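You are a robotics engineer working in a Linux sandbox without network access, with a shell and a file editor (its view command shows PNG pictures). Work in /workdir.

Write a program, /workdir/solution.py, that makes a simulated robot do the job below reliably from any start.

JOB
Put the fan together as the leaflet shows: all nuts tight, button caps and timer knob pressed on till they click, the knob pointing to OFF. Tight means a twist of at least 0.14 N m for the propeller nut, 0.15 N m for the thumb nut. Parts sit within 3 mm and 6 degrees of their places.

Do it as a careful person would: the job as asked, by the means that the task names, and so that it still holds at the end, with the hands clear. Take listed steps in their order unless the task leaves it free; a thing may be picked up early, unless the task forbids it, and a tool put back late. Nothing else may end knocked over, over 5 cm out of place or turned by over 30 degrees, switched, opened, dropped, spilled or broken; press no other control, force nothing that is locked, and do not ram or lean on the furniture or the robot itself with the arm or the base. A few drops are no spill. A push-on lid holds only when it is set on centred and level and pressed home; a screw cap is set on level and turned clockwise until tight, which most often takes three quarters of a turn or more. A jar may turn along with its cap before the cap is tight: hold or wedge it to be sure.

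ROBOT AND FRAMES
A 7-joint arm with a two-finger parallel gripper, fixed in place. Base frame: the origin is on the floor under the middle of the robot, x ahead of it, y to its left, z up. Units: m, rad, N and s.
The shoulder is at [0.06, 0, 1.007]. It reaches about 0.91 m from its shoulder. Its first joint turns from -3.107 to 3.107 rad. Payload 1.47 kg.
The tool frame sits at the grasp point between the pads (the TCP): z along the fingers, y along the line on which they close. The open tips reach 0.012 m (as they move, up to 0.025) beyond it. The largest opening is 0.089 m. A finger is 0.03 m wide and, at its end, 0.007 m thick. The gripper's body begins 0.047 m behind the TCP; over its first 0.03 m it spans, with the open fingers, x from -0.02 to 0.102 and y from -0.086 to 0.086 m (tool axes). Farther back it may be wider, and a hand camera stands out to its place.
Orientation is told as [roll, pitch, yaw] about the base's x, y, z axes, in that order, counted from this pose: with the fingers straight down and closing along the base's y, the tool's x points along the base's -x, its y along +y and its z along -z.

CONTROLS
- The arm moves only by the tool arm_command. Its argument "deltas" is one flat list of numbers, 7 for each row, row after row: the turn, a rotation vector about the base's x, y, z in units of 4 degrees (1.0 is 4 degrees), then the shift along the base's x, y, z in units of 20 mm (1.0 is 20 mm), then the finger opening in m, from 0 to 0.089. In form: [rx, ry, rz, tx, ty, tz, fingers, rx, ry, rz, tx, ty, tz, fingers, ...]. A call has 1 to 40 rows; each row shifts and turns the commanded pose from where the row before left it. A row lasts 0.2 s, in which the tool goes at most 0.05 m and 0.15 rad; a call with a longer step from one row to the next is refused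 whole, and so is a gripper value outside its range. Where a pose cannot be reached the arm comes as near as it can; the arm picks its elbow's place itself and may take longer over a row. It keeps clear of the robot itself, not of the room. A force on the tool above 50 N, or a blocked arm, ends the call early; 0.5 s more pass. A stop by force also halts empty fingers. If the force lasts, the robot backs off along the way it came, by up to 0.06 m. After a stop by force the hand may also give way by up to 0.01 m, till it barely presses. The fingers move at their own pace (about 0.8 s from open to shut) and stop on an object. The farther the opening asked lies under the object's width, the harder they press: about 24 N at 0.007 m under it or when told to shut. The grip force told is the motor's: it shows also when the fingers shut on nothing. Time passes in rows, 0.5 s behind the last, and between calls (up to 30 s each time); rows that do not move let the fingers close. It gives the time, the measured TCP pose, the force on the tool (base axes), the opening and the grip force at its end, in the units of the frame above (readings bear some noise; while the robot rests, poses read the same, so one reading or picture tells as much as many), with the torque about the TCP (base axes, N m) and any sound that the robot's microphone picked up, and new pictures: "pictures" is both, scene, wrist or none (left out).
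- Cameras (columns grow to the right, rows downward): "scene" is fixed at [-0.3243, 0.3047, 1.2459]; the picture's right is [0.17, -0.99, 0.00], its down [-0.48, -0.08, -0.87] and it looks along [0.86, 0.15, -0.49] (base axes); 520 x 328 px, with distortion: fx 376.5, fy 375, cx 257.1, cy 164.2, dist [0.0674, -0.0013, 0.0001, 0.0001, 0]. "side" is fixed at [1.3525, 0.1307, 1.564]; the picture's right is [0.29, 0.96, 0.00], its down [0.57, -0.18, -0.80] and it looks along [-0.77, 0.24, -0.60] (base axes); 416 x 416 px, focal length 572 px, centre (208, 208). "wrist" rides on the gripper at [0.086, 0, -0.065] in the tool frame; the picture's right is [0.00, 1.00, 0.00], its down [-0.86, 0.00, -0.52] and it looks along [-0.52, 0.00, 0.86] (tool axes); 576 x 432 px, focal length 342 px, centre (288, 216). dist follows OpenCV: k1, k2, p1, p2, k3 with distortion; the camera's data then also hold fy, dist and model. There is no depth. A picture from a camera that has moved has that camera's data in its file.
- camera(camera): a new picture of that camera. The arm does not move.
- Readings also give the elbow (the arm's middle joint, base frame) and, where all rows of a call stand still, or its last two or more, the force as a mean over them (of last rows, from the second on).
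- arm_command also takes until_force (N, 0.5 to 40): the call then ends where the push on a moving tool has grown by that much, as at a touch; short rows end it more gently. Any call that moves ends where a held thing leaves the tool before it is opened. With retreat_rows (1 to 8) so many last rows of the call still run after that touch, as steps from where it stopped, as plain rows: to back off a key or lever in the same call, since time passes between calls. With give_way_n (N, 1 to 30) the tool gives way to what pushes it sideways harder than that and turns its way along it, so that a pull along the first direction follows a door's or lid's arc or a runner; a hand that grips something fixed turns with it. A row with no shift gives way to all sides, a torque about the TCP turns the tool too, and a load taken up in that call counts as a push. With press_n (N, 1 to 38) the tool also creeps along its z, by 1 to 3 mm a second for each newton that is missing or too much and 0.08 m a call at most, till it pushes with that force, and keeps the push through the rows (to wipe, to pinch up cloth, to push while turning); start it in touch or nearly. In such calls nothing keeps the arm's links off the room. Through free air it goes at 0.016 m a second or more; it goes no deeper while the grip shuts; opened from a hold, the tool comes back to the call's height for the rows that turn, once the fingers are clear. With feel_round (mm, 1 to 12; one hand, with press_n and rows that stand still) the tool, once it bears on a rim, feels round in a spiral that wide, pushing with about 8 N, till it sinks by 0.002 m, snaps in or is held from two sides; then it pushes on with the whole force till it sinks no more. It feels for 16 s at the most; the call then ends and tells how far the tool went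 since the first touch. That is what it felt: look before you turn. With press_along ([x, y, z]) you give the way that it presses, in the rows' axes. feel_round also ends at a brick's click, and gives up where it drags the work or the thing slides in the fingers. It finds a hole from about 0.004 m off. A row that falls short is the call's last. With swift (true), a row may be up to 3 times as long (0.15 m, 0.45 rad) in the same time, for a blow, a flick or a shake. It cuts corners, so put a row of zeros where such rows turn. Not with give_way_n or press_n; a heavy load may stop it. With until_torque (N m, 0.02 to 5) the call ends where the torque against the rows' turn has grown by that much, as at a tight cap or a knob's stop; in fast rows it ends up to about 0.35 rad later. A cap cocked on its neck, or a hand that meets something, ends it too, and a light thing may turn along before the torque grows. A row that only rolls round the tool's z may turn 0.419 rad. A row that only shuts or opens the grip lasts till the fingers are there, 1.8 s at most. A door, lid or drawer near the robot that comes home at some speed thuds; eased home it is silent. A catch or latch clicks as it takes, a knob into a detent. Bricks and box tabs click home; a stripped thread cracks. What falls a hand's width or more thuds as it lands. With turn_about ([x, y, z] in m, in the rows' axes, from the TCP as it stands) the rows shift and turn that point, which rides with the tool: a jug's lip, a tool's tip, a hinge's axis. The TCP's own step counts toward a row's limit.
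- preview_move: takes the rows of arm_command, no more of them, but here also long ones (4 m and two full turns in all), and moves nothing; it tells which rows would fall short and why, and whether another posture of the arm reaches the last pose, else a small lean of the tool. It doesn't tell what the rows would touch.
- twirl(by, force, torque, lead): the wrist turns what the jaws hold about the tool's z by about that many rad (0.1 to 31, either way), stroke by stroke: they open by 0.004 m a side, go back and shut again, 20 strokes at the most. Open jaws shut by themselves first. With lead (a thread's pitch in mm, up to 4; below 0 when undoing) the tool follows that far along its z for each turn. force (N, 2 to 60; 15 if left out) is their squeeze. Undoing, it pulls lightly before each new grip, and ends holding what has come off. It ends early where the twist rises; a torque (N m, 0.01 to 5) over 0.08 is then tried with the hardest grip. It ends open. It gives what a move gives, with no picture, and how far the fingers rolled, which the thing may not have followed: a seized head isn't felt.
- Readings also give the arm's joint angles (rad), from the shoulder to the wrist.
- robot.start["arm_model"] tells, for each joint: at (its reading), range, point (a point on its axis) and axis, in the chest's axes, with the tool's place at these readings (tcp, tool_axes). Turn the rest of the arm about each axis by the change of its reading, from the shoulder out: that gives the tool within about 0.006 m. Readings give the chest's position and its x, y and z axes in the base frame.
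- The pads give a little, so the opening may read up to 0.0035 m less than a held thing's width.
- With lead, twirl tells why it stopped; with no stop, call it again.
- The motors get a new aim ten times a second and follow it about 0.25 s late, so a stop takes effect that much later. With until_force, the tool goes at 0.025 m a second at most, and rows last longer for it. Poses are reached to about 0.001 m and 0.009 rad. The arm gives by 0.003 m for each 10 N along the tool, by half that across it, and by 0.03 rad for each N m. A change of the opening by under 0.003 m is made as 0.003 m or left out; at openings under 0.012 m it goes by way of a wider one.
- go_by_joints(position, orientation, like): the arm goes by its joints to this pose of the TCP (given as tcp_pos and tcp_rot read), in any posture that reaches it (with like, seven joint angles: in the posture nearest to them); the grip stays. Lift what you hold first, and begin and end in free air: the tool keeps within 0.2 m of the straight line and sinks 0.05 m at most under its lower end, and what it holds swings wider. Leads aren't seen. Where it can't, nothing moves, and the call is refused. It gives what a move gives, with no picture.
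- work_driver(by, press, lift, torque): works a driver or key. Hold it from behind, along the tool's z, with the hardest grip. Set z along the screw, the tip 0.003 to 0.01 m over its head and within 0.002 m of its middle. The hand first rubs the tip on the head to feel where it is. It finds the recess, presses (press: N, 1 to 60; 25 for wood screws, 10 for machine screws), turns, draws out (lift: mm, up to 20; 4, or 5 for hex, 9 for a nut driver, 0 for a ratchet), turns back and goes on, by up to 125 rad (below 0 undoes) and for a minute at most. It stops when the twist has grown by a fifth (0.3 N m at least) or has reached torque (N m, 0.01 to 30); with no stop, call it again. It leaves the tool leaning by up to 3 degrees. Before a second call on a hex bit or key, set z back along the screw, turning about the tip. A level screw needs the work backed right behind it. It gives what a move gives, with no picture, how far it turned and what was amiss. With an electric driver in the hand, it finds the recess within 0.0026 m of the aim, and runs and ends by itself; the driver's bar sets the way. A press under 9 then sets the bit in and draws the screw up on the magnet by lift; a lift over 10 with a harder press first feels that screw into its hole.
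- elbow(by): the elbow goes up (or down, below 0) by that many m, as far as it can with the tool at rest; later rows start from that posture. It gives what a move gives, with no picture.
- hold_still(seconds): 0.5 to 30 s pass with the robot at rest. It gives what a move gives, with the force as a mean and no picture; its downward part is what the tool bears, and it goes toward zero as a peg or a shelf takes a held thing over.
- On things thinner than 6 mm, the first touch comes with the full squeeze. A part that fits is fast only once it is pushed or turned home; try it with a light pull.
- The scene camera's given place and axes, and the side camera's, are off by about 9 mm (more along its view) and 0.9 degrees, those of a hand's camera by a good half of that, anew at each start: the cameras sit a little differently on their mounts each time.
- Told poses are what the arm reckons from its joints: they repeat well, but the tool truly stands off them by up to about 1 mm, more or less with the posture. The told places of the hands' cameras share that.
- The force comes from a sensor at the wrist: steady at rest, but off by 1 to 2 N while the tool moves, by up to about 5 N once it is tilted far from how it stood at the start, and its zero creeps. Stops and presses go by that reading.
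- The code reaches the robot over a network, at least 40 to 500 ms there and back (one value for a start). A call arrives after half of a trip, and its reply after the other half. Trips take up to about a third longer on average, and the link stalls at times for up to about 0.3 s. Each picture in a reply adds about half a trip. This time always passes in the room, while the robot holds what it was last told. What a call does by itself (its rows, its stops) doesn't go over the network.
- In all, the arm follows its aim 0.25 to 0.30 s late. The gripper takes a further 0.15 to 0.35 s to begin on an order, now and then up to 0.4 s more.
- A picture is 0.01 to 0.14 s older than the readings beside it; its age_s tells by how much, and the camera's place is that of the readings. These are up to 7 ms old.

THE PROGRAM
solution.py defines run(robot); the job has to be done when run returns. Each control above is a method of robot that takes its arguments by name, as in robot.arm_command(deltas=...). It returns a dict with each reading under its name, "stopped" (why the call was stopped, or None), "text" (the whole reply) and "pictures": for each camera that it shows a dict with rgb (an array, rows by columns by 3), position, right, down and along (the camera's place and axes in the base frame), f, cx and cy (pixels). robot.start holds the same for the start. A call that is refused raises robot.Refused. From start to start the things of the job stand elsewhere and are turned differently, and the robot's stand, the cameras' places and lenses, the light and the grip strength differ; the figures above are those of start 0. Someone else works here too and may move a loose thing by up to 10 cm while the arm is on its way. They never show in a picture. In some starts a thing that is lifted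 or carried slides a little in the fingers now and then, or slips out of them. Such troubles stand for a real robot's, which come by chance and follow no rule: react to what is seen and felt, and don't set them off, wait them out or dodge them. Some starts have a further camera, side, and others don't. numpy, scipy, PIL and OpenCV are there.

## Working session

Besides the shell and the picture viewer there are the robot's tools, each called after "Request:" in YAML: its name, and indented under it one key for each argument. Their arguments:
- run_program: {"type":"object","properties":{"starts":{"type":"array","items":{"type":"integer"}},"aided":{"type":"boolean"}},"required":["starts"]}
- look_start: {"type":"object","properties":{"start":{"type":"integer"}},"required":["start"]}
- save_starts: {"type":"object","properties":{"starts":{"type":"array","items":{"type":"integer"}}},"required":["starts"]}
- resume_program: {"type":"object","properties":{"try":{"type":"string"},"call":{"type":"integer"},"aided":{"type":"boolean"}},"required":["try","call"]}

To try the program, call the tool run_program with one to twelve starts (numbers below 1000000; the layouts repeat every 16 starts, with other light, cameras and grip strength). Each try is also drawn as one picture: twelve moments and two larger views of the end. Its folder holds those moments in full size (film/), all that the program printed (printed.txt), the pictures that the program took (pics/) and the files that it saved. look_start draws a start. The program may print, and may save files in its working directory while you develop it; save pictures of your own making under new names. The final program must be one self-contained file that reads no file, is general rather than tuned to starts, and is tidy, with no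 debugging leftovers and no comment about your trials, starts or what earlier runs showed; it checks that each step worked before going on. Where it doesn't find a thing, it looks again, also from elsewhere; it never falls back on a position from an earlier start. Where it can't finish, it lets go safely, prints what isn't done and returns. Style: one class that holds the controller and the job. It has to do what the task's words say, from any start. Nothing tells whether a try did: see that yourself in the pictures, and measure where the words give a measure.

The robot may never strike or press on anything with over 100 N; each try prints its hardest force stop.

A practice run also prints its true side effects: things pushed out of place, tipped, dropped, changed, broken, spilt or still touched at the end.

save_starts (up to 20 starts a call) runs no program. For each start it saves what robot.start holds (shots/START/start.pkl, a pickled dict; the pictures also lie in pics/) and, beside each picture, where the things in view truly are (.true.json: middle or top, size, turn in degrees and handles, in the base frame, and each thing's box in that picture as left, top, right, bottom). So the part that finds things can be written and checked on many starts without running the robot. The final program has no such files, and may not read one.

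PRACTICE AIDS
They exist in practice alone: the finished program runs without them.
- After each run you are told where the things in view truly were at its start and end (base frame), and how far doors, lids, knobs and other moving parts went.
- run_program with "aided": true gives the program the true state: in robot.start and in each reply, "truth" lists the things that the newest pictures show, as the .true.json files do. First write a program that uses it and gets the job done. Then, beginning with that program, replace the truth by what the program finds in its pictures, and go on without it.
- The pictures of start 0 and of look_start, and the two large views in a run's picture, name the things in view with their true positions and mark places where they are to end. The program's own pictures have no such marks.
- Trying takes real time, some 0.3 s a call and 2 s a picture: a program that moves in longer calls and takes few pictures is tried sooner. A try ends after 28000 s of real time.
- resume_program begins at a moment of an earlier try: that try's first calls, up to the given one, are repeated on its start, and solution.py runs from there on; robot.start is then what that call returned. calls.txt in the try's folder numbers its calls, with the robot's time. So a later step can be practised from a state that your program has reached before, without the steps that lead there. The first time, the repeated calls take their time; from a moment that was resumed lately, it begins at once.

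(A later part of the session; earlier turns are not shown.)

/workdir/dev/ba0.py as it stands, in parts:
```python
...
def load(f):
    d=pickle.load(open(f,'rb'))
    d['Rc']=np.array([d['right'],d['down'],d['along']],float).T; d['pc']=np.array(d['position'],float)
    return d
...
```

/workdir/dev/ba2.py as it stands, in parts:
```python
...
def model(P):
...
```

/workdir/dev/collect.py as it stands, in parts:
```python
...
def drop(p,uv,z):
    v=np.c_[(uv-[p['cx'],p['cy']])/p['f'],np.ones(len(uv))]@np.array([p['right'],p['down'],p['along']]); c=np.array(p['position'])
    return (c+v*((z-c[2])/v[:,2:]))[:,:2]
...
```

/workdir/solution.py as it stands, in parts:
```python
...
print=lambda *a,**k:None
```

View /workdir/tmp/a.png

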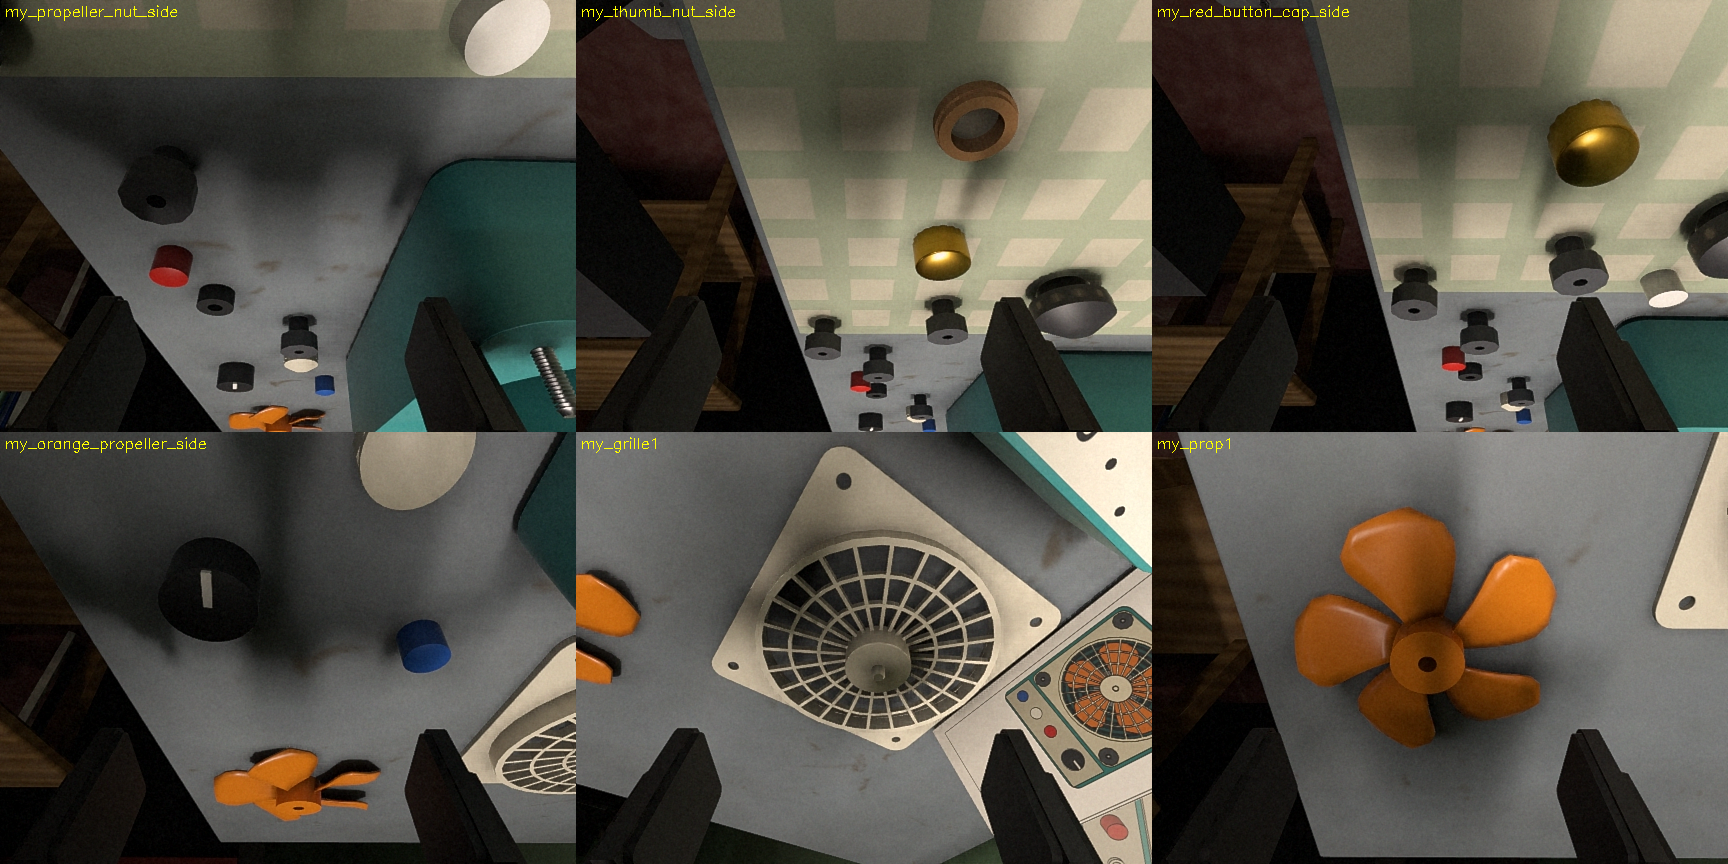

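```bash
cd /workdir; cat > dev/vis.py <<'EOF'
import cv2
import numpy as np
from scipy.optimize import least_squares
from scipy.spatial.transform import Rotation

TOOL_DOWN = np.diag([-1.0, 1.0, -1.0])
HOUSING_HEIGHT = 0.065


class Vis:
    def __init__(self):
        self.mount = np.zeros(6)
        self.table = 0.74

    # ------------------------------------------------------------ outlines

    @staticmethod
    def circle(x, y, z, radius, count):
        a = (np.arange(count) + 0.5) * 2 * np.pi / count
        c, s, one = np.cos(a), np.sin(a), np.ones(count)
        return np.c_[x + radius * c, y + radius * s, z * one, -s, c, 0 * one]

    @staticmethod
    def line(start, end, z, count):
        start, end = np.r_[start, z], np.r_[end, z]
        points = start + np.linspace(0.03, 0.97, count)[:, None] * (end - start)
        return np.c_[points, np.tile((end - start) / np.linalg.norm(end - start), (count, 1))]

    @staticmethod
    def placed(outline, pose):
        turn = Rotation.from_euler("z", pose[3]).as_matrix()
        return np.c_[outline[:, :3] @ turn.T + pose[:3], outline[:, 3:] @ turn.T]

    def housing_outline(self, well=True):
        corners = [(0.090, -0.085), (0.142, -0.085), (0.142, 0.085), (0.090, 0.085)]
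        pieces = [self.line(corners[i - 1], corners[i], 0.0006, 14 if i % 2 else 40) for i in range(4)]
        pieces += [self.circle(0.116 + 0.0215 * np.cos(a), 0.052 + 0.0215 * np.sin(a), 0.0006, 0.0015, 6)
                   for a in np.arange(8) * np.pi / 4]
        pieces += [self.line((-0.075, y), (0.085, y), 0, 24) for y in (-0.09, 0.09)]
        pieces.append(self.line((-0.09, -0.075), (-0.09, 0.075), 0, 24))
        if well:
            pieces.append(self.circle(0, 0, 0, 0.0737, 72))
        return np.vstack(pieces)

    def grille_outline(self):
        side = np.vstack([self.line((-0.07, 0.085), (0.07, 0.085), 0.004, 20),
                          self.circle(0.071, 0.071, 0.004, 0.0035, 12)])
        return np.vstack([self.placed(side, (0, 0, 0, k * np.pi / 2)) for k in range(4)]
                         + [self.circle(0, 0, 0.013, 0.0735, 48), self.circle(0, 0, 0.028, 0.02, 32)])

    # -------------------------------------------------------------- camera

    def make_view(self, picture, opening):
        image = cv2.GaussianBlur(picture["rgb"].astype(np.float32), (0, 0), 0.7)
        grain = np.median(np.linalg.norm(image[:, 1:] - image[:, :-1], axis=2))
        free = np.zeros(image.shape[:2], np.uint8)
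        free[4:-4, 4:-4] = 1
        for s in (-1, 1):
            w = opening / 2 / 0.0445
            poly = np.array([(288 + s * (w * 150 - 25), 255), (288 + s * (w * 150 + 70), 255), (288 + s * 300, 432), (288 + s * (w * 130 - 25), 432)])
            cv2.fillConvexPoly(free, poly.astype(np.int32), 0)
        return dict(image=image, grain=max(grain, 0.5), free=free, f=picture["f"],
                    middle=np.array([picture["cx"], picture["cy"]]), origin=np.array(picture["position"], float),
                    axes=np.array([picture["right"], picture["down"], picture["along"]], float).T)

    def camera_pose(self, view, mount=None):
        mount = self.mount if mount is None else mount
        return view["origin"] + view["axes"] @ mount[:3], view["axes"] @ Rotation.from_rotvec(mount[3:]).as_matrix()

    def project(self, view, points, mount=None):
        origin, axes = self.camera_pose(view, mount)
        local = (points - origin) @ axes
        return local[..., :2] / np.maximum(local[..., 2:], 1e-3) * view["f"] + view["middle"]

    def cast(self, view, pixels, z):
        origin, axes = self.camera_pose(view)
        rays = np.c_[(pixels - view["middle"]) / view["f"], np.ones(len(pixels))] @ axes.T
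        return origin + rays * (z - origin[2]) / np.minimum(rays[:, 2:], -1e-3)

    @staticmethod
    def sample(image, pixels):
        pixels = np.clip(pixels, -10, 4000).astype(np.float32)
        if pixels.ndim == 2:
            return cv2.remap(image, pixels[None], None, cv2.INTER_LINEAR)[0]
        return cv2.remap(image, pixels, None, cv2.INTER_LINEAR)

    def edge_map(self, view, centre, half, step):
        """Edge directions (as doubled angles) on a level plane round centre, seen from above."""
        ticks = np.arange(-round(half / step), round(half / step) + 1) * step
        grid = np.dstack([*np.meshgrid(ticks, ticks), np.zeros((len(ticks),) * 2)]) + centre
        pixels = self.project(view, grid)
        shrink = step * view["f"] / np.linalg.norm(view["origin"] - centre)
        source = cv2.GaussianBlur(view["image"], (0, 0), 0.5 * shrink) if shrink > 1.3 else view["image"]
        image = self.sample(source, pixels)
        free = (self.sample(view["free"], pixels) > 0).astype(np.float32)
        gx, gy = (cv2.Sobel(image, cv2.CV_32F, *d, scale=1 / 8) for d in ((1, 0), (0, 1)))
        xx, yy, xy = (gx * gx).sum(2), (gy * gy).sum(2), (gx * gy).sum(2)
        weight = free / (xx + yy + (1.5 * view["grain"]) ** 2)
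        return dict(grid=grid, step=step, free=free, cos=(xx - yy) * weight, sin=2 * xy * weight)

    @staticmethod
    def match(edge_map, outline, least=0.6):
        """How well the edges follow the outline, for every place of its origin (1 is perfect)."""
        cells = np.round(outline[:, :2] / edge_map["step"]).astype(int)
        half = np.abs(cells).max()
        tx, ty = outline[:, 3], outline[:, 4]
        sums = []
        for name, value in (("cos", ty * ty - tx * tx), ("sin", -2 * tx * ty), ("free", 1)):
            kernel = np.zeros((2 * half + 1,) * 2, np.float32)
            np.add.at(kernel, (cells[:, 1] + half, cells[:, 0] + half), value)
            sums.append(cv2.filter2D(edge_map[name], -1, kernel, borderType=cv2.BORDER_CONSTANT))
        return (sums[0] + sums[1]) / np.maximum(sums[2], least * len(outline))

    def search(self, view, outline, pose, span, turns=(0.0,), step=0.002):
        """Best pose of a flat outline within span of the given pose, and its score."""
        size = np.linalg.norm(outline[:, :2], axis=1).max()
        edge_map = self.edge_map(view, pose[:3] + [0, 0, np.median(outline[:, 2])], span + size + 3 * step, step)
        near = np.linalg.norm(edge_map["grid"][..., :2] - pose[:2], axis=2) <= span
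        best = (-1, pose)
        for turn in turns:
            score = self.match(edge_map, self.placed(outline, (0, 0, 0, pose[3] + turn)), 0.4) * near
            cell = np.unravel_index(score.argmax(), score.shape)
            if score[cell] > best[0]:
                best = (score[cell], np.r_[edge_map["grid"][cell][:2], pose[2], pose[3] + turn])
        return best[1], best[0]

    def edges(self, view, outline, reach):
        """The strongest edge within reach pixels of each outline point: place, normal, found, in sight."""
        pixels = self.project(view, outline[:, :3])
        along = self.project(view, outline[:, :3] + 1e-4 * outline[:, 3:]) - pixels
        along /= np.linalg.norm(along, axis=1, keepdims=True) + 1e-9
        normal = along[:, ::-1] * [1, -1]
        offsets = np.arange(-reach - 1, reach + 1.01, 0.25)
        across = pixels[:, None] + offsets[None, :, None] * normal[:, None]
        profile = sum(self.sample(view["image"], across + k * along[:, None]) for k in (-1, 0, 1)) / 3
        slope = np.linalg.norm(profile[:, 4:] - profile[:, :-4], axis=2)
        peak, height, index = slope.argmax(1), slope.max(1), np.arange(slope.shape[1])
        weight = np.maximum(slope - 0.6 * height[:, None], 0) * (np.abs(index - peak[:, None]) < 6)
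        shift = weight @ offsets[2:-2] / (weight.sum(1) + 1e-9)
        seen = self.sample(view["free"], pixels) > 0
        found = seen & (peak > 1) & (peak < len(index) - 2) & (height > 1.5 * view["grain"])
        return pixels + shift[:, None] * normal, normal, found, seen

    def fit(self, view, model, values, leeway, reaches=(4, 2.5, 2)):
        """Moves model(values) onto the picture's edges. Gives the values and the share of the outline that fits."""
        start = values = np.array(values, float)
        leeway = np.array(leeway, float)
        for reach in reaches:
            target, normal, found, seen = self.edges(view, model(values), reach)

            def misses(v):
                return ((self.project(view, model(v)[:, :3]) - target) * normal).sum(1)

            slopes = np.array([(misses(values + 0.01 * d) - misses(values)) * 100 for d in np.diag(leeway)]).T
            for _ in range(4):
                miss = misses(values)
                weight = found / (1 + (miss / (0.2 * reach)) ** 2)
                change = np.linalg.solve(slopes.T * weight @ slopes + np.eye(len(values)),
                                         slopes.T @ (weight * miss) + (values - start) / leeway)
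                values = values - change * leeway
        good = found & (np.abs(misses(values)) < 0.8)
        return values, good.sum() / max(seen.sum(), 0.3 * len(seen))

    def calibrate(self, views, poses):
        """Finds how the camera sits on the hand, and the housing's pose, from views of the housing."""
        outline = self.housing_outline()
        marks = [self.edges(v, self.placed(outline, p), 2) for v, p in zip(views, poses)]

        def misses(x):
            points = self.placed(outline, x[6:10])[:, :3]
            plays = x[10:].reshape(-1, 3)
            parts = [((self.project(v, points[found] + play, x[:6]) - target[found]) * normal[found]).sum(1)
                     for v, play, (target, normal, found, _) in zip(views, plays, marks)]
            return np.concatenate(parts)

        x = np.r_[self.mount, np.median(poses, axis=0), np.zeros(3 * len(views))]
        leeway = np.r_[[0.004] * 3, [0.008] * 3, [1] * 4, [0.0004] * 3 * len(views)]
        prior = np.r_[np.zeros(6), x[6:]]
        weight = 1.0
        for scale in (3, 1, 0.4, 0.4):
            x = least_squares(lambda x: np.r_[weight * misses(x), (x - prior) / leeway], x, x_scale=0.001, max_nfev=4).x
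            weight = 1 / np.sqrt(1 + (misses(x) / scale) ** 2)
        self.mount = x[:6]
        return x[6:10], np.median(np.abs(misses(x))), x[10:].reshape(-1, 3)
EOF
cat > dev/t1.py <<'EOF'
import sys,glob,pickle,time; sys.path.insert(0,'dev')
from vis import *
np.set_printoptions(precision=2,suppress=True,linewidth=200)
CAL={}
for r in sorted(glob.glob('runs/02[45]_*')):
    V=Vis(); t0=time.time()
    D={n:pickle.load(open(f'{r}/my_{n}.pkl','rb')) for n in ['a0','s0','s2','s4','h0','h1','h2','h3','h4']}
    W={n:V.make_view(d,d['opening']) for n,d in D.items()}
    H=[t['centre'] for d in D.values() for t in d['truth'] if t['name']=='fan housing'][0]
    O=V.housing_outline()
    v=W['a0']; pose,s=V.search(v,O,np.r_[v['origin'][:2],0.805,0],0.15,np.arange(-0.6,0.61,0.05),0.003)
    views=[];poses=[];sc=[]
    for n in ['a0','h0','h1','h2','h3','h4']:
        p,s1=V.search(W[n],O,pose,0.025,(-0.025,0,0.025),0.002)
        p,q=V.fit(W[n],lambda x:V.placed(O,x),p,[0.01,0.01,0.01,0.05],(6,4,2.5,2))
        views.append(W[n]);poses.append(p);sc.append((s1,q))
        if n=='a0': pose=p
    pose,med,plays=V.calibrate(views,poses)
    print(r[-7:],'%.2f'%s,np.array(sc).min(0),'err',(pose-[round(H[0]+0.0001-0.013,2)+0.0125-0.0275,H[1],0.805,0])*1000,'mount',V.mount*1000,'med %.2f'%med,'play',np.abs(plays).max(0)*1000,'grain %.1f'%v['grain'],'%.1fs'%(time.time()-t0))
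    CAL[r]=(V.mount,pose)
pickle.dump(CAL,open('tmp/cal.pkl','wb'))
EOF
python3 dev/t1.py
```

```text
start17 0.81 [0.79 0.96] err [ 0.29  0.75  1.01 -1.62] mount [ 0.41  1.63 -0.37 -4.77  0.84  1.6 ] med 0.15 play [0.21 0.14 0.19] grain 2.4 1.7s
start18 0.86 [0.79 0.89] err [-0.28 -0.11  0.51 -4.14] mount [-1.15  1.8   2.84  1.31 10.63  4.62] med 0.11 play [0.21 0.14 0.34] grain 2.2 1.9s
start21 0.83 [0.83 0.79] err [-1.1   0.19  1.38 -2.65] mount [-3.37  2.04  4.5   9.16 -3.42 -2.23] med 0.13 play [0.24 0.27 0.32] grain 2.5 1.8s
start24 0.83 [0.82 0.88] err [ 0.11 -0.09  1.17 -2.19] mount [ 0.19 -3.34  0.82 -1.22 -8.32  0.68] med 0.11 play [0.22 0.2  0.22] grain 1.9 1.6s
start16 0.80 [0.81 0.9 ] err [-0.04 -0.08  0.43 -5.38] mount [ 3.03 -0.63 -5.19 -1.03 -8.98 -5.73] med 0.14 play [0.31 0.33 0.14] grain 2.2 1.5s
start19 0.81 [0.77 0.87] err [ 0.35  0.53  0.66 -2.88] mount [ -0.44   0.43  -3.43 -10.72   1.97  -1.77] med 0.15 play [0.29 0.2  0.3 ] grain 2.5 1.9s
start20 0.83 [0.8  0.91] err [-0.32  0.77  0.7  -2.83] mount [ 6.92 -1.84 -1.55  2.81 -5.67 -4.97] med 0.13 play [0.21 0.18 0.3 ] grain 2.1 1.9s
start22 0.84 [0.79 0.96] err [ 0.94 -0.62  0.12 -5.66] mount [-1.06  5.72 -0.13 -5.63  0.68  4.06] med 0.19 play [0.44 0.13 0.33] grain 1.2 1.9s
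start23 0.85 [0.78 0.93] err [-0.29  0.55  1.13 -4.83] mount [ 2.18  0.    1.86 -2.28 -2.31 -1.55] med 0.14 play [0.17 0.4  0.19] grain 1.4 1.9s
start25 0.82 [0.78 0.9 ] err [ 0.77 -0.69  1.4  -5.09] mount [ -0.27  -1.41  -0.16   3.57 -10.74   1.76] med 0.20 play [0.36 0.31 0.24] grain 1.5 2.1s
start26 0.83 [0.77 0.94] err [-0.57  0.05  0.77 -2.96] mount [ 3.62  0.11 -4.84 -4.03 -4.38 -1.31] med 0.21 play [0.28 0.3  0.2 ] grain 2.2 2.1s
start27 0.74 [0.7  0.86] err [ 0.49  0.55 -0.82 -3.39] mount [-2.97 -4.13 -7.91 -1.27 10.77  1.05] med 0.11 play [0.26 0.22 0.28] grain 1.5 1.9s
start28 0.84 [0.8  0.92] err [ 1.19 -0.98  0.15 -4.41] mount [ 0.67  4.47  0.85 -5.15  2.32 -0.84] med 0.14 play [0.19 0.33 0.4 ] grain 1.7 2.0s
start29 0.81 [0.78 0.84] err [-0.32  0.34  1.06 -1.79] mount [ 4.43 -3.2   5.12  5.79  1.14  7.04] med 0.21 play [0.31 0.28 0.29] grain 2.2 2.0s
start30 0.77 [0.7  0.96] err [-0.32  0.49  0.36 -2.21] mount [ -6.88  -0.38 -13.03  -3.81  -2.99   3.73] med 0.14 play [0.29 0.16 0.37] grain 1.8 1.7s
start31 0.85 [0.81 0.89] err [0.35 0.99 1.41 1.02] mount [ 4.62 -0.04 -1.69 -3.24  3.84 13.32] med 0.14 play [0.13 0.12 0.41] grain 1.2 1.7s
```

```bash
cd /workdir && ls && ls dev tmp runs | head -120 && cat dev/vis.py
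```

```text
dev
pics
runs
shots
solution.py
start0
tmp
dev:
arc.py
ba0.py
ba1.py
ba2.py
base.py
collect.py
crops.py
log.sh
mont.py
p1.py
p2.py
p3.py
p4.py
t1.py
vis.py

runs:
002_start0
003_start0
004_start0
005_start0
006_start0
007_start0
008_start0
009_start0
010_start0
011_start7
012_start0
013_start0
014_start0
015_start0
016_start0
017_start0
018_start0
019_start0
020_start0
021_start0
022_start0
023_start0
024_start17
024_start18
024_start21
024_start24
025_start16
025_start19
025_start20
025_start22
025_start23
025_start25
025_start26
025_start27
025_start28
025_start29
025_start30
025_start31

tmp:
a.png
all_scene.png
all_side.png
all_wrist.png
cal.pkl
cal0.npy
cal0b.npy
q.py
truth.py
import cv2
import numpy as np
from scipy.optimize import least_squares
from scipy.spatial.transform import Rotation

TOOL_DOWN = np.diag([-1.0, 1.0, -1.0])
HOUSING_HEIGHT = 0.065


class Vis:
    def __init__(self):
        self.mount = np.zeros(6)
        self.table = 0.74

    # ------------------------------------------------------------ outlines

    @staticmethod
    def circle(x, y, z, radius, count):
        a = (np.arange(count) + 0.5) * 2 * np.pi / count
        c, s, one = np.cos(a), np.sin(a), np.ones(count)
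        return np.c_[x + radius * c, y + radius * s, z * one, -s, c, 0 * one]

    @staticmethod
    def line(start, end, z, count):
        start, end = np.r_[start, z], np.r_[end, z]
        points = start + np.linspace(0.03, 0.97, count)[:, None] * (end - start)
        return np.c_[points, np.tile((end - start) / np.linalg.norm(end - start), (count, 1))]

    @staticmethod
    def placed(outline, pose):
        turn = Rotation.from_euler("z", pose[3]).as_matrix()
        return np.c_[outline[:, :3] @ turn.T + pose[:3], outline[:, 3:] @ turn.T]

    def housing_outline(self, well=True):
        corners = [(0.090, -0.085), (0.142, -0.085), (0.142, 0.085), (0.090, 0.085)]
        pieces = [self.line(corners[i - 1], corners[i], 0.0006, 14 if i % 2 else 40) for i in range(4)]
        pieces += [self.circle(0.116 + 0.0215 * np.cos(a), 0.052 + 0.0215 * np.sin(a), 0.0006, 0.0015, 6)
                   for a in np.arange(8) * np.pi / 4]
        pieces += [self.line((-0.075, y), (0.085, y), 0, 24) for y in (-0.09, 0.09)]
        pieces.append(self.line((-0.09, -0.075), (-0.09, 0.075), 0, 24))
        if well:
            pieces.append(self.circle(0, 0, 0, 0.0737, 72))
        return np.vstack(pieces)

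    def grille_outline(self):
        side = np.vstack([self.line((-0.07, 0.085), (0.07, 0.085), 0.004, 20),
                          self.circle(0.071, 0.071, 0.004, 0.0035, 12)])
        return np.vstack([self.placed(side, (0, 0, 0, k * np.pi / 2)) for k in range(4)]
                         + [self.circle(0, 0, 0.013, 0.0735, 48), self.circle(0, 0, 0.028, 0.02, 32)])

    # -------------------------------------------------------------- camera

    def make_view(self, picture, opening):
        image = cv2.GaussianBlur(picture["rgb"].astype(np.float32), (0, 0), 0.7)
        grain = np.median(np.linalg.norm(image[:, 1:] - image[:, :-1], axis=2))
        free = np.zeros(image.shape[:2], np.uint8)
        free[4:-4, 4:-4] = 1
        for s in (-1, 1):
            w = opening / 2 / 0.0445
            poly = np.array([(288 + s * (w * 150 - 25), 255), (288 + s * (w * 150 + 70), 255), (288 + s * 300, 432), (288 + s * (w * 130 - 25), 432)])
            cv2.fillConvexPoly(free, poly.astype(np.int32), 0)
        return dict(image=image, grain=max(grain, 0.5), free=free, f=picture["f"],
                    middle=np.array([picture["cx"], picture["cy"]]), origin=np.array(picture["position"], float),
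                    axes=np.array([picture["right"], picture["down"], picture["along"]], float).T)

    def camera_pose(self, view, mount=None):
        mount = self.mount if mount is None else mount
        return view["origin"] + view["axes"] @ mount[:3], view["axes"] @ Rotation.from_rotvec(mount[3:]).as_matrix()

    def project(self, view, points, mount=None):
        origin, axes = self.camera_pose(view, mount)
        local = (points - origin) @ axes
        return local[..., :2] / np.maximum(local[..., 2:], 1e-3) * view["f"] + view["middle"]

    def cast(self, view, pixels, z):
        origin, axes = self.camera_pose(view)
        rays = np.c_[(pixels - view["middle"]) / view["f"], np.ones(len(pixels))] @ axes.T
        return origin + rays * (z - origin[2]) / np.minimum(rays[:, 2:], -1e-3)

    @staticmethod
    def sample(image, pixels):
        pixels = np.clip(pixels, -10, 4000).astype(np.float32)
        if pixels.ndim == 2:
            return cv2.remap(image, pixels[None], None, cv2.INTER_LINEAR)[0]
        return cv2.remap(image, pixels, None, cv2.INTER_LINEAR)

    def edge_map(self, view, centre, half, step):
        """Edge directions (as doubled angles) on a level plane round centre, seen from above."""
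        ticks = np.arange(-round(half / step), round(half / step) + 1) * step
        grid = np.dstack([*np.meshgrid(ticks, ticks), np.zeros((len(ticks),) * 2)]) + centre
        pixels = self.project(view, grid)
        shrink = step * view["f"] / np.linalg.norm(view["origin"] - centre)
        source = cv2.GaussianBlur(view["image"], (0, 0), 0.5 * shrink) if shrink > 1.3 else view["image"]
        image = self.sample(source, pixels)
        free = (self.sample(view["free"], pixels) > 0).astype(np.float32)
        gx, gy = (cv2.Sobel(image, cv2.CV_32F, *d, scale=1 / 8) for d in ((1, 0), (0, 1)))
        xx, yy, xy = (gx * gx).sum(2), (gy * gy).sum(2), (gx * gy).sum(2)
        weight = free / (xx + yy + (1.5 * view["grain"]) ** 2)
        return dict(grid=grid, step=step, free=free, cos=(xx - yy) * weight, sin=2 * xy * weight)

    @staticmethod
    def match(edge_map, outline, least=0.6):
        """How well the edges follow the outline, for every place of its origin (1 is perfect)."""
        cells = np.round(outline[:, :2] / edge_map["step"]).astype(int)
        half = np.abs(cells).max()
        tx, ty = outline[:, 3], outline[:, 4]
        sums = []
        for name, value in (("cos", ty * ty - tx * tx), ("sin", -2 * tx * ty), ("free", 1)):
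            kernel = np.zeros((2 * half + 1,) * 2, np.float32)
            np.add.at(kernel, (cells[:, 1] + half, cells[:, 0] + half), value)
            sums.append(cv2.filter2D(edge_map[name], -1, kernel, borderType=cv2.BORDER_CONSTANT))
        return (sums[0] + sums[1]) / np.maximum(sums[2], least * len(outline))

    def search(self, view, outline, pose, span, turns=(0.0,), step=0.002):
        """Best pose of a flat outline within span of the given pose, and its score."""
        size = np.linalg.norm(outline[:, :2], axis=1).max()
        edge_map = self.edge_map(view, pose[:3] + [0, 0, np.median(outline[:, 2])], span + size + 3 * step, step)
        near = np.linalg.norm(edge_map["grid"][..., :2] - pose[:2], axis=2) <= span
        best = (-1, pose)
        for turn in turns:
            score = self.match(edge_map, self.placed(outline, (0, 0, 0, pose[3] + turn)), 0.4) * near
            cell = np.unravel_index(score.argmax(), score.shape)
            if score[cell] > best[0]:
                best = (score[cell], np.r_[edge_map["grid"][cell][:2], pose[2], pose[3] + turn])
        return best[1], best[0]

    def edges(self, view, outline, reach):
        """The strongest edge within reach pixels of each outline point: place, normal, found, in sight."""
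        pixels = self.project(view, outline[:, :3])
        along = self.project(view, outline[:, :3] + 1e-4 * outline[:, 3:]) - pixels
        along /= np.linalg.norm(along, axis=1, keepdims=True) + 1e-9
        normal = along[:, ::-1] * [1, -1]
        offsets = np.arange(-reach - 1, reach + 1.01, 0.25)
        across = pixels[:, None] + offsets[None, :, None] * normal[:, None]
        profile = sum(self.sample(view["image"], across + k * along[:, None]) for k in (-1, 0, 1)) / 3
        slope = np.linalg.norm(profile[:, 4:] - profile[:, :-4], axis=2)
        peak, height, index = slope.argmax(1), slope.max(1), np.arange(slope.shape[1])
        weight = np.maximum(slope - 0.6 * height[:, None], 0) * (np.abs(index - peak[:, None]) < 6)
        shift = weight @ offsets[2:-2] / (weight.sum(1) + 1e-9)
        seen = self.sample(view["free"], pixels) > 0
        found = seen & (peak > 1) & (peak < len(index) - 2) & (height > 1.5 * view["grain"])
        return pixels + shift[:, None] * normal, normal, found, seen

    def fit(self, view, model, values, leeway, reaches=(4, 2.5, 2)):
        """Moves model(values) onto the picture's edges. Gives the values and the share of the outline that fits."""
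        start = values = np.array(values, float)
        leeway = np.array(leeway, float)
        for reach in reaches:
            target, normal, found, seen = self.edges(view, model(values), reach)

            def misses(v):
                return ((self.project(view, model(v)[:, :3]) - target) * normal).sum(1)

            slopes = np.array([(misses(values + 0.01 * d) - misses(values)) * 100 for d in np.diag(leeway)]).T
            for _ in range(4):
                miss = misses(values)
                weight = found / (1 + (miss / (0.2 * reach)) ** 2)
                change = np.linalg.solve(slopes.T * weight @ slopes + np.eye(len(values)),
                                         slopes.T @ (weight * miss) + (values - start) / leeway)
                values = values - change * leeway
        good = found & (np.abs(misses(values)) < 0.8)
        return values, good.sum() / max(seen.sum(), 0.3 * len(seen))

    def calibrate(self, views, poses):
        """Finds how the camera sits on the hand, and the housing's pose, from views of the housing."""
        outline = self.housing_outline()
        marks = [self.edges(v, self.placed(outline, p), 2) for v, p in zip(views, poses)]

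        def misses(x):
            points = self.placed(outline, x[6:10])[:, :3]
            plays = x[10:].reshape(-1, 3)
            parts = [((self.project(v, points[found] + play, x[:6]) - target[found]) * normal[found]).sum(1)
                     for v, play, (target, normal, found, _) in zip(views, plays, marks)]
            return np.concatenate(parts)

        x = np.r_[self.mount, np.median(poses, axis=0), np.zeros(3 * len(views))]
        leeway = np.r_[[0.004] * 3, [0.008] * 3, [1] * 4, [0.0004] * 3 * len(views)]
        prior = np.r_[np.zeros(6), x[6:]]
        weight = 1.0
        for scale in (3, 1, 0.4, 0.4):
            x = least_squares(lambda x: np.r_[weight * misses(x), (x - prior) / leeway], x, x_scale=0.001, max_nfev=4).x
            weight = 1 / np.sqrt(1 + (misses(x) / scale) ** 2)
        self.mount = x[:6]
        return x[6:10], np.median(np.abs(misses(x))), x[10:].reshape(-1, 3)
```

```bash
cd /workdir && cat dev/base.py dev/arc.py dev/collect.py dev/t1.py dev/mont.py dev/log.sh
```

```text
import numpy as np, cv2, pickle
from scipy.spatial.transform import Rotation as Rot
R0=np.diag([-1.,1.,-1.])
def rmat(rpy): return Rot.from_euler('xyz',rpy).as_matrix()
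SKIP=('t','tcp_pos','tcp_rot','force','ft_torque','opening','finger_force','joint angles','stopped','text','pictures','elbow','chest position','chest axes','truth',"joints allow a turn about the tool's z of")
class B:
    def __init__(s,robot):
        s.r=robot; s.last=robot.start
        s.sync(); s.g=0.089 if s.last['finger_force']<5 else max(0,s.last['opening']-0.008)
    def note(s,o,tag=''):
        s.last=o
        print(tag,'t',o['t'],'p',o['tcp_pos'],'r',o['tcp_rot'],'F',o['force'],'T',o['ft_torque'],'op',o['opening'],o['finger_force'],'j',[round(x,2) for x in o['joint angles']],'STOP' if o['stopped'] else '',o['stopped'] or '')
        extra=[l for l in o['text'].split('\n') if l.split(':')[0] not in SKIP and l!=o['stopped']]
        if extra: print('     >>',' | '.join(extra))
        return o
    def sync(s):
        s.p=np.array(s.last['tcp_pos'],float); s.R=rmat(s.last['tcp_rot'])
    def move(s,p=None,rpy=None,g=None,step=0.04,astep=0.13,hold=0,tag='',**kw):
        p=s.p if p is None else np.array(p,float)
        R=s.R if rpy is None else (rmat(rpy) if np.ndim(rpy)==1 else rpy)
        if g is not None: s.g=g
        rv=Rot.from_matrix(R@s.R.T).as_rotvec(); d=p-s.p
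        n=int(max(1,np.ceil(np.linalg.norm(d)/step),np.ceil(np.linalg.norm(rv)/astep)))
        rows=[list(rv/n/np.radians(4))+list(d/n/0.02)+[s.g]]*n+[[0]*6+[s.g]]*hold
        while rows:
            o=s.r.arm_command(deltas=[float(x) for r in rows[:40] for x in r],**kw); rows=rows[40:]
            if o['stopped']: break
        s.note(o,tag)
        s.p=p;s.R=R
        if o['stopped'] or 'out of reach' in o['text'] or kw.get('press_n') or kw.get('give_way_n'): s.sync()
        return o
    def rel(s,d,**kw): return s.move(s.p+np.array(d),**kw)
    def grip(s,g,**kw): return s.move(g=g,**kw)
    def snap(s,name,cam='wrist'):
        o=s.r.camera(camera=cam)
        d=dict(o['pictures'][cam]); d['tcp_pos']=o.get('tcp_pos',s.last['tcp_pos']); d['tcp_rot']=o.get('tcp_rot',s.last['tcp_rot']); d['truth']=o.get('truth'); d['opening']=s.last['opening']; d['joints']=s.last['joint angles']
        pickle.dump(d,open(f'my_{name}.pkl','wb'))
        cv2.imwrite(f'my_{name}.png',d['rgb'][...,::-1])
        return o
    def cam_at(s,c,rpy,**kw):
        R=rmat(rpy)@R0
        return s.move(np.array(c)-R@np.array([0.086,0,-0.065]),rpy,hold=1,**kw)
    def look(s,pt,rpy,dist,up=0.0,**kw):
        R=rmat(rpy)@R0
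        al=R@np.array([-0.5176,0,0.8556]); dn=R@np.array([-0.8556,0,-0.5176])
        return s.cam_at(np.array(pt)-al*dist+dn*up,rpy,**kw)
    def where(s,name,near=None):
        o=s.r.camera(camera='wrist')
        L=[t for t in o['truth'] if t['name']==name]
        if not L:
            o=s.r.camera(camera='side'); L=[t for t in o['truth'] if t['name']==name]
        near=s.p if near is None else near
        t=min(L,key=lambda t:np.linalg.norm(np.array(t['centre'][:2])-near[:2]))
        print('   truth',t['name'],t['centre'],t['yaw'],t['tilt'],t['foot_top_z'],{k:v for k,v in t.items() if k not in('name','centre','yaw','tilt','foot_top_z','size')})
        return t
    def over(s,name,g,z=0.85,rpy=[0,0,0]):
        c=s.where(name)['centre']
        for k in range(3):
            s.move([c[0],c[1],z],rpy,g=g,hold=1)
            c2=s.where(name)['centre']
            if np.linalg.norm(np.subtract(c,c2))<0.002: break
            c=c2
        return c
def tip(w): return 0.012+np.sqrt(0.055**2-((w-0.018)/2)**2)-0.04204
def tcp_for(pt,rpy,w,xoff=0.0):
    R=rmat(rpy)@R0
    return np.array(pt)-R@np.array([xoff,0,tip(w)])
def arc(b,c,y0,y1,lean,xoff,dz=0,astep=0.13,pre=None,post=None,hold=0,tag='',**kw):
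    n=int(np.ceil(abs(y1-y0)/astep)); rows=[]
    if pre is not None: b.g=pre; rows.append([0]*6+[b.g])
    for k in range(1,n+1):
        rpy=[0,lean,y0+(y1-y0)*k/n]; R=rmat(rpy); p=tcp_for(np.add(c,[0,0,dz*k/n]),rpy,0.025,xoff)
        rows.append(list(Rot.from_matrix(R@b.R.T).as_rotvec()/np.radians(4))+list((p-b.p)/0.02)+[b.g]); b.p=p;b.R=R
    if post is not None: rows.append([0]*6+[b.g]); b.g=post; rows.append([0]*6+[b.g])
    rows+=[[0]*6+[b.g]]*hold
    o=b.note(b.r.arm_command(deltas=[float(x) for r in rows for x in r],**kw),tag)
    if o['stopped'] or 'out of reach' in o['text']: b.sync()
    return o
def teal(rgb):
    hsv=cv2.cvtColor(cv2.GaussianBlur(rgb,(0,0),1.2),cv2.COLOR_RGB2HSV)
    m=cv2.morphologyEx(cv2.inRange(hsv,(78,90,35),(100,255,255)),cv2.MORPH_CLOSE,np.ones((5,5),np.uint8))
    n,lab,st,ce=cv2.connectedComponentsWithStats(m); k=1+st[1:,4].argmax()
    return np.argwhere(lab==k)[:,::-1].astype(float)
def drop(p,uv,z):
    v=np.c_[(uv-[p['cx'],p['cy']])/p['f'],np.ones(len(uv))]@np.array([p['right'],p['down'],p['along']]); c=np.array(p['position'])
    return (c+v*((z-c[2])/v[:,2:]))[:,:2]
def out(xy): return np.arctan2(xy[1],xy[0]-0.06)-np.pi
def run(robot):
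    b=B(robot); b.yaw=0.0
    def go(f,pt,yaw,lean,*a):
        R=rmat([0,lean,yaw])@R0
        if f=='cam': p=np.array(pt)-R@np.array([0.086,0,-0.065])
        elif f=='look': p=np.array(pt)-R@np.array([-0.5176,0,0.8556])*a[0]-R@np.array([0.086,0,-0.065])
        else: p=np.array(pt)
        if abs(yaw-b.yaw)>2.5: b.move((b.p+p)/2,[0,lean,(yaw+b.yaw)/2])
        b.move(p,[0,lean,yaw],hold=1,step=0.048,astep=0.14); b.yaw=yaw
    T={}
    def snap(n):
        o=b.snap(n)
        for t in o['truth']: T[(t['name'],round(t['centre'][0],2),round(t['centre'][1],2))]=t
        return o['pictures']['wrist']
    sc=robot.start['pictures']['scene']; c=drop(sc,teal(sc['rgb']),0.79).mean(0)
    go('cam',[*c,1.12],out(c),0.544); p=snap('a0')
    c=np.array(cv2.minAreaRect(drop(p,teal(p['rgb']),0.805).astype(np.float32))[0]); S=c-[0.0275,0]; print('S',S)
    for i,(d,dy) in enumerate([((0.29,-0.07),0),((0.17,-0.22),0),((-0.04,-0.22),0),((-0.22,-0.17),0),((-0.20,0.0),0)]):
        q=S+d; go('cam',[*q,1.06],out(q)+dy,0.544); snap(f's{i}')
    for i,(d,dy,lean,dist) in enumerate([((0.0,0),1.6,0.1,0.24),((0.09,0),0.8,0.3,0.17),((0.03,0),0,0.544,0.22),((0.09,0),-0.8,0.3,0.17),((0.02,0),-1.6,0.1,0.24)]):
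        q=S+d; go('look',[*q,0.805],out(q)+dy,lean,dist); snap(f'h{i}')
    L=sorted([t for t in T.values() if any(w in t['name'] for w in('thumb','button','knob','spacer','propeller','grille'))],key=lambda t:t['centre'][0])
    b.g=0.045
    for i,t in enumerate(L):
        q=np.array(t['centre'][:2]); r=np.hypot(q[0]-0.06,q[1])
        if 'grille' in t['name'] or 'orange' in t['name']: go('look',[*q,0.755],out(q),0.5,0.24)
        else: go('tcp',[*q,0.905],out(q)+np.random.uniform(-1.2,1.2),0 if r<0.66 else 0.3)
        snap(f'p{i}')
import sys,glob,pickle,time; sys.path.insert(0,'dev')
from vis import *
np.set_printoptions(precision=2,suppress=True,linewidth=200)
CAL={}
for r in sorted(glob.glob('runs/02[45]_*')):
    V=Vis(); t0=time.time()
    D={n:pickle.load(open(f'{r}/my_{n}.pkl','rb')) for n in ['a0','s0','s2','s4','h0','h1','h2','h3','h4']}
    W={n:V.make_view(d,d['opening']) for n,d in D.items()}
    H=[t['centre'] for d in D.values() for t in d['truth'] if t['name']=='fan housing'][0]
    O=V.housing_outline()
    v=W['a0']; pose,s=V.search(v,O,np.r_[v['origin'][:2],0.805,0],0.15,np.arange(-0.6,0.61,0.05),0.003)
    views=[];poses=[];sc=[]
    for n in ['a0','h0','h1','h2','h3','h4']:
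        p,s1=V.search(W[n],O,pose,0.025,(-0.025,0,0.025),0.002)
        p,q=V.fit(W[n],lambda x:V.placed(O,x),p,[0.01,0.01,0.01,0.05],(6,4,2.5,2))
        views.append(W[n]);poses.append(p);sc.append((s1,q))
        if n=='a0': pose=p
    pose,med,plays=V.calibrate(views,poses)
    print(r[-7:],'%.2f'%s,np.array(sc).min(0),'err',(pose-[round(H[0]+0.0001-0.013,2)+0.0125-0.0275,H[1],0.805,0])*1000,'mount',V.mount*1000,'med %.2f'%med,'play',np.abs(plays).max(0)*1000,'grain %.1f'%v['grain'],'%.1fs'%(time.time()-t0))
    CAL[r]=(V.mount,pose)
pickle.dump(CAL,open('tmp/cal.pkl','wb'))
import sys,cv2,numpy as np
# usage: mont.py cols scale files...
cols=int(sys.argv[1]); sc=float(sys.argv[2]); fs=sys.argv[3:]
ims=[]
for f in fs:
    im=cv2.imread(f); 
    im=cv2.resize(im,(int(576*sc),int(432*sc)),interpolation=cv2.INTER_CUBIC if sc>1 else cv2.INTER_AREA)
    cv2.putText(im,f.split('/')[-1][:-4],(4,16),0,0.5,(0,255,255),1); ims.append(im)
while len(ims)%cols: ims.append(np.zeros_like(ims[0]))
cv2.imwrite('/workdir/tmp/a.png',np.vstack([np.hstack(ims[i:i+cols]) for i in range(0,len(ims),cols)]))
#!/bin/bash
d=$(ls -d /workdir/runs/* | tail -1); grep -v ">> mean force[^|]*$" $d/printed.txt | sed -E 's/ j \[[^]]*\]//' | cut -c1-${1:-220}
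```

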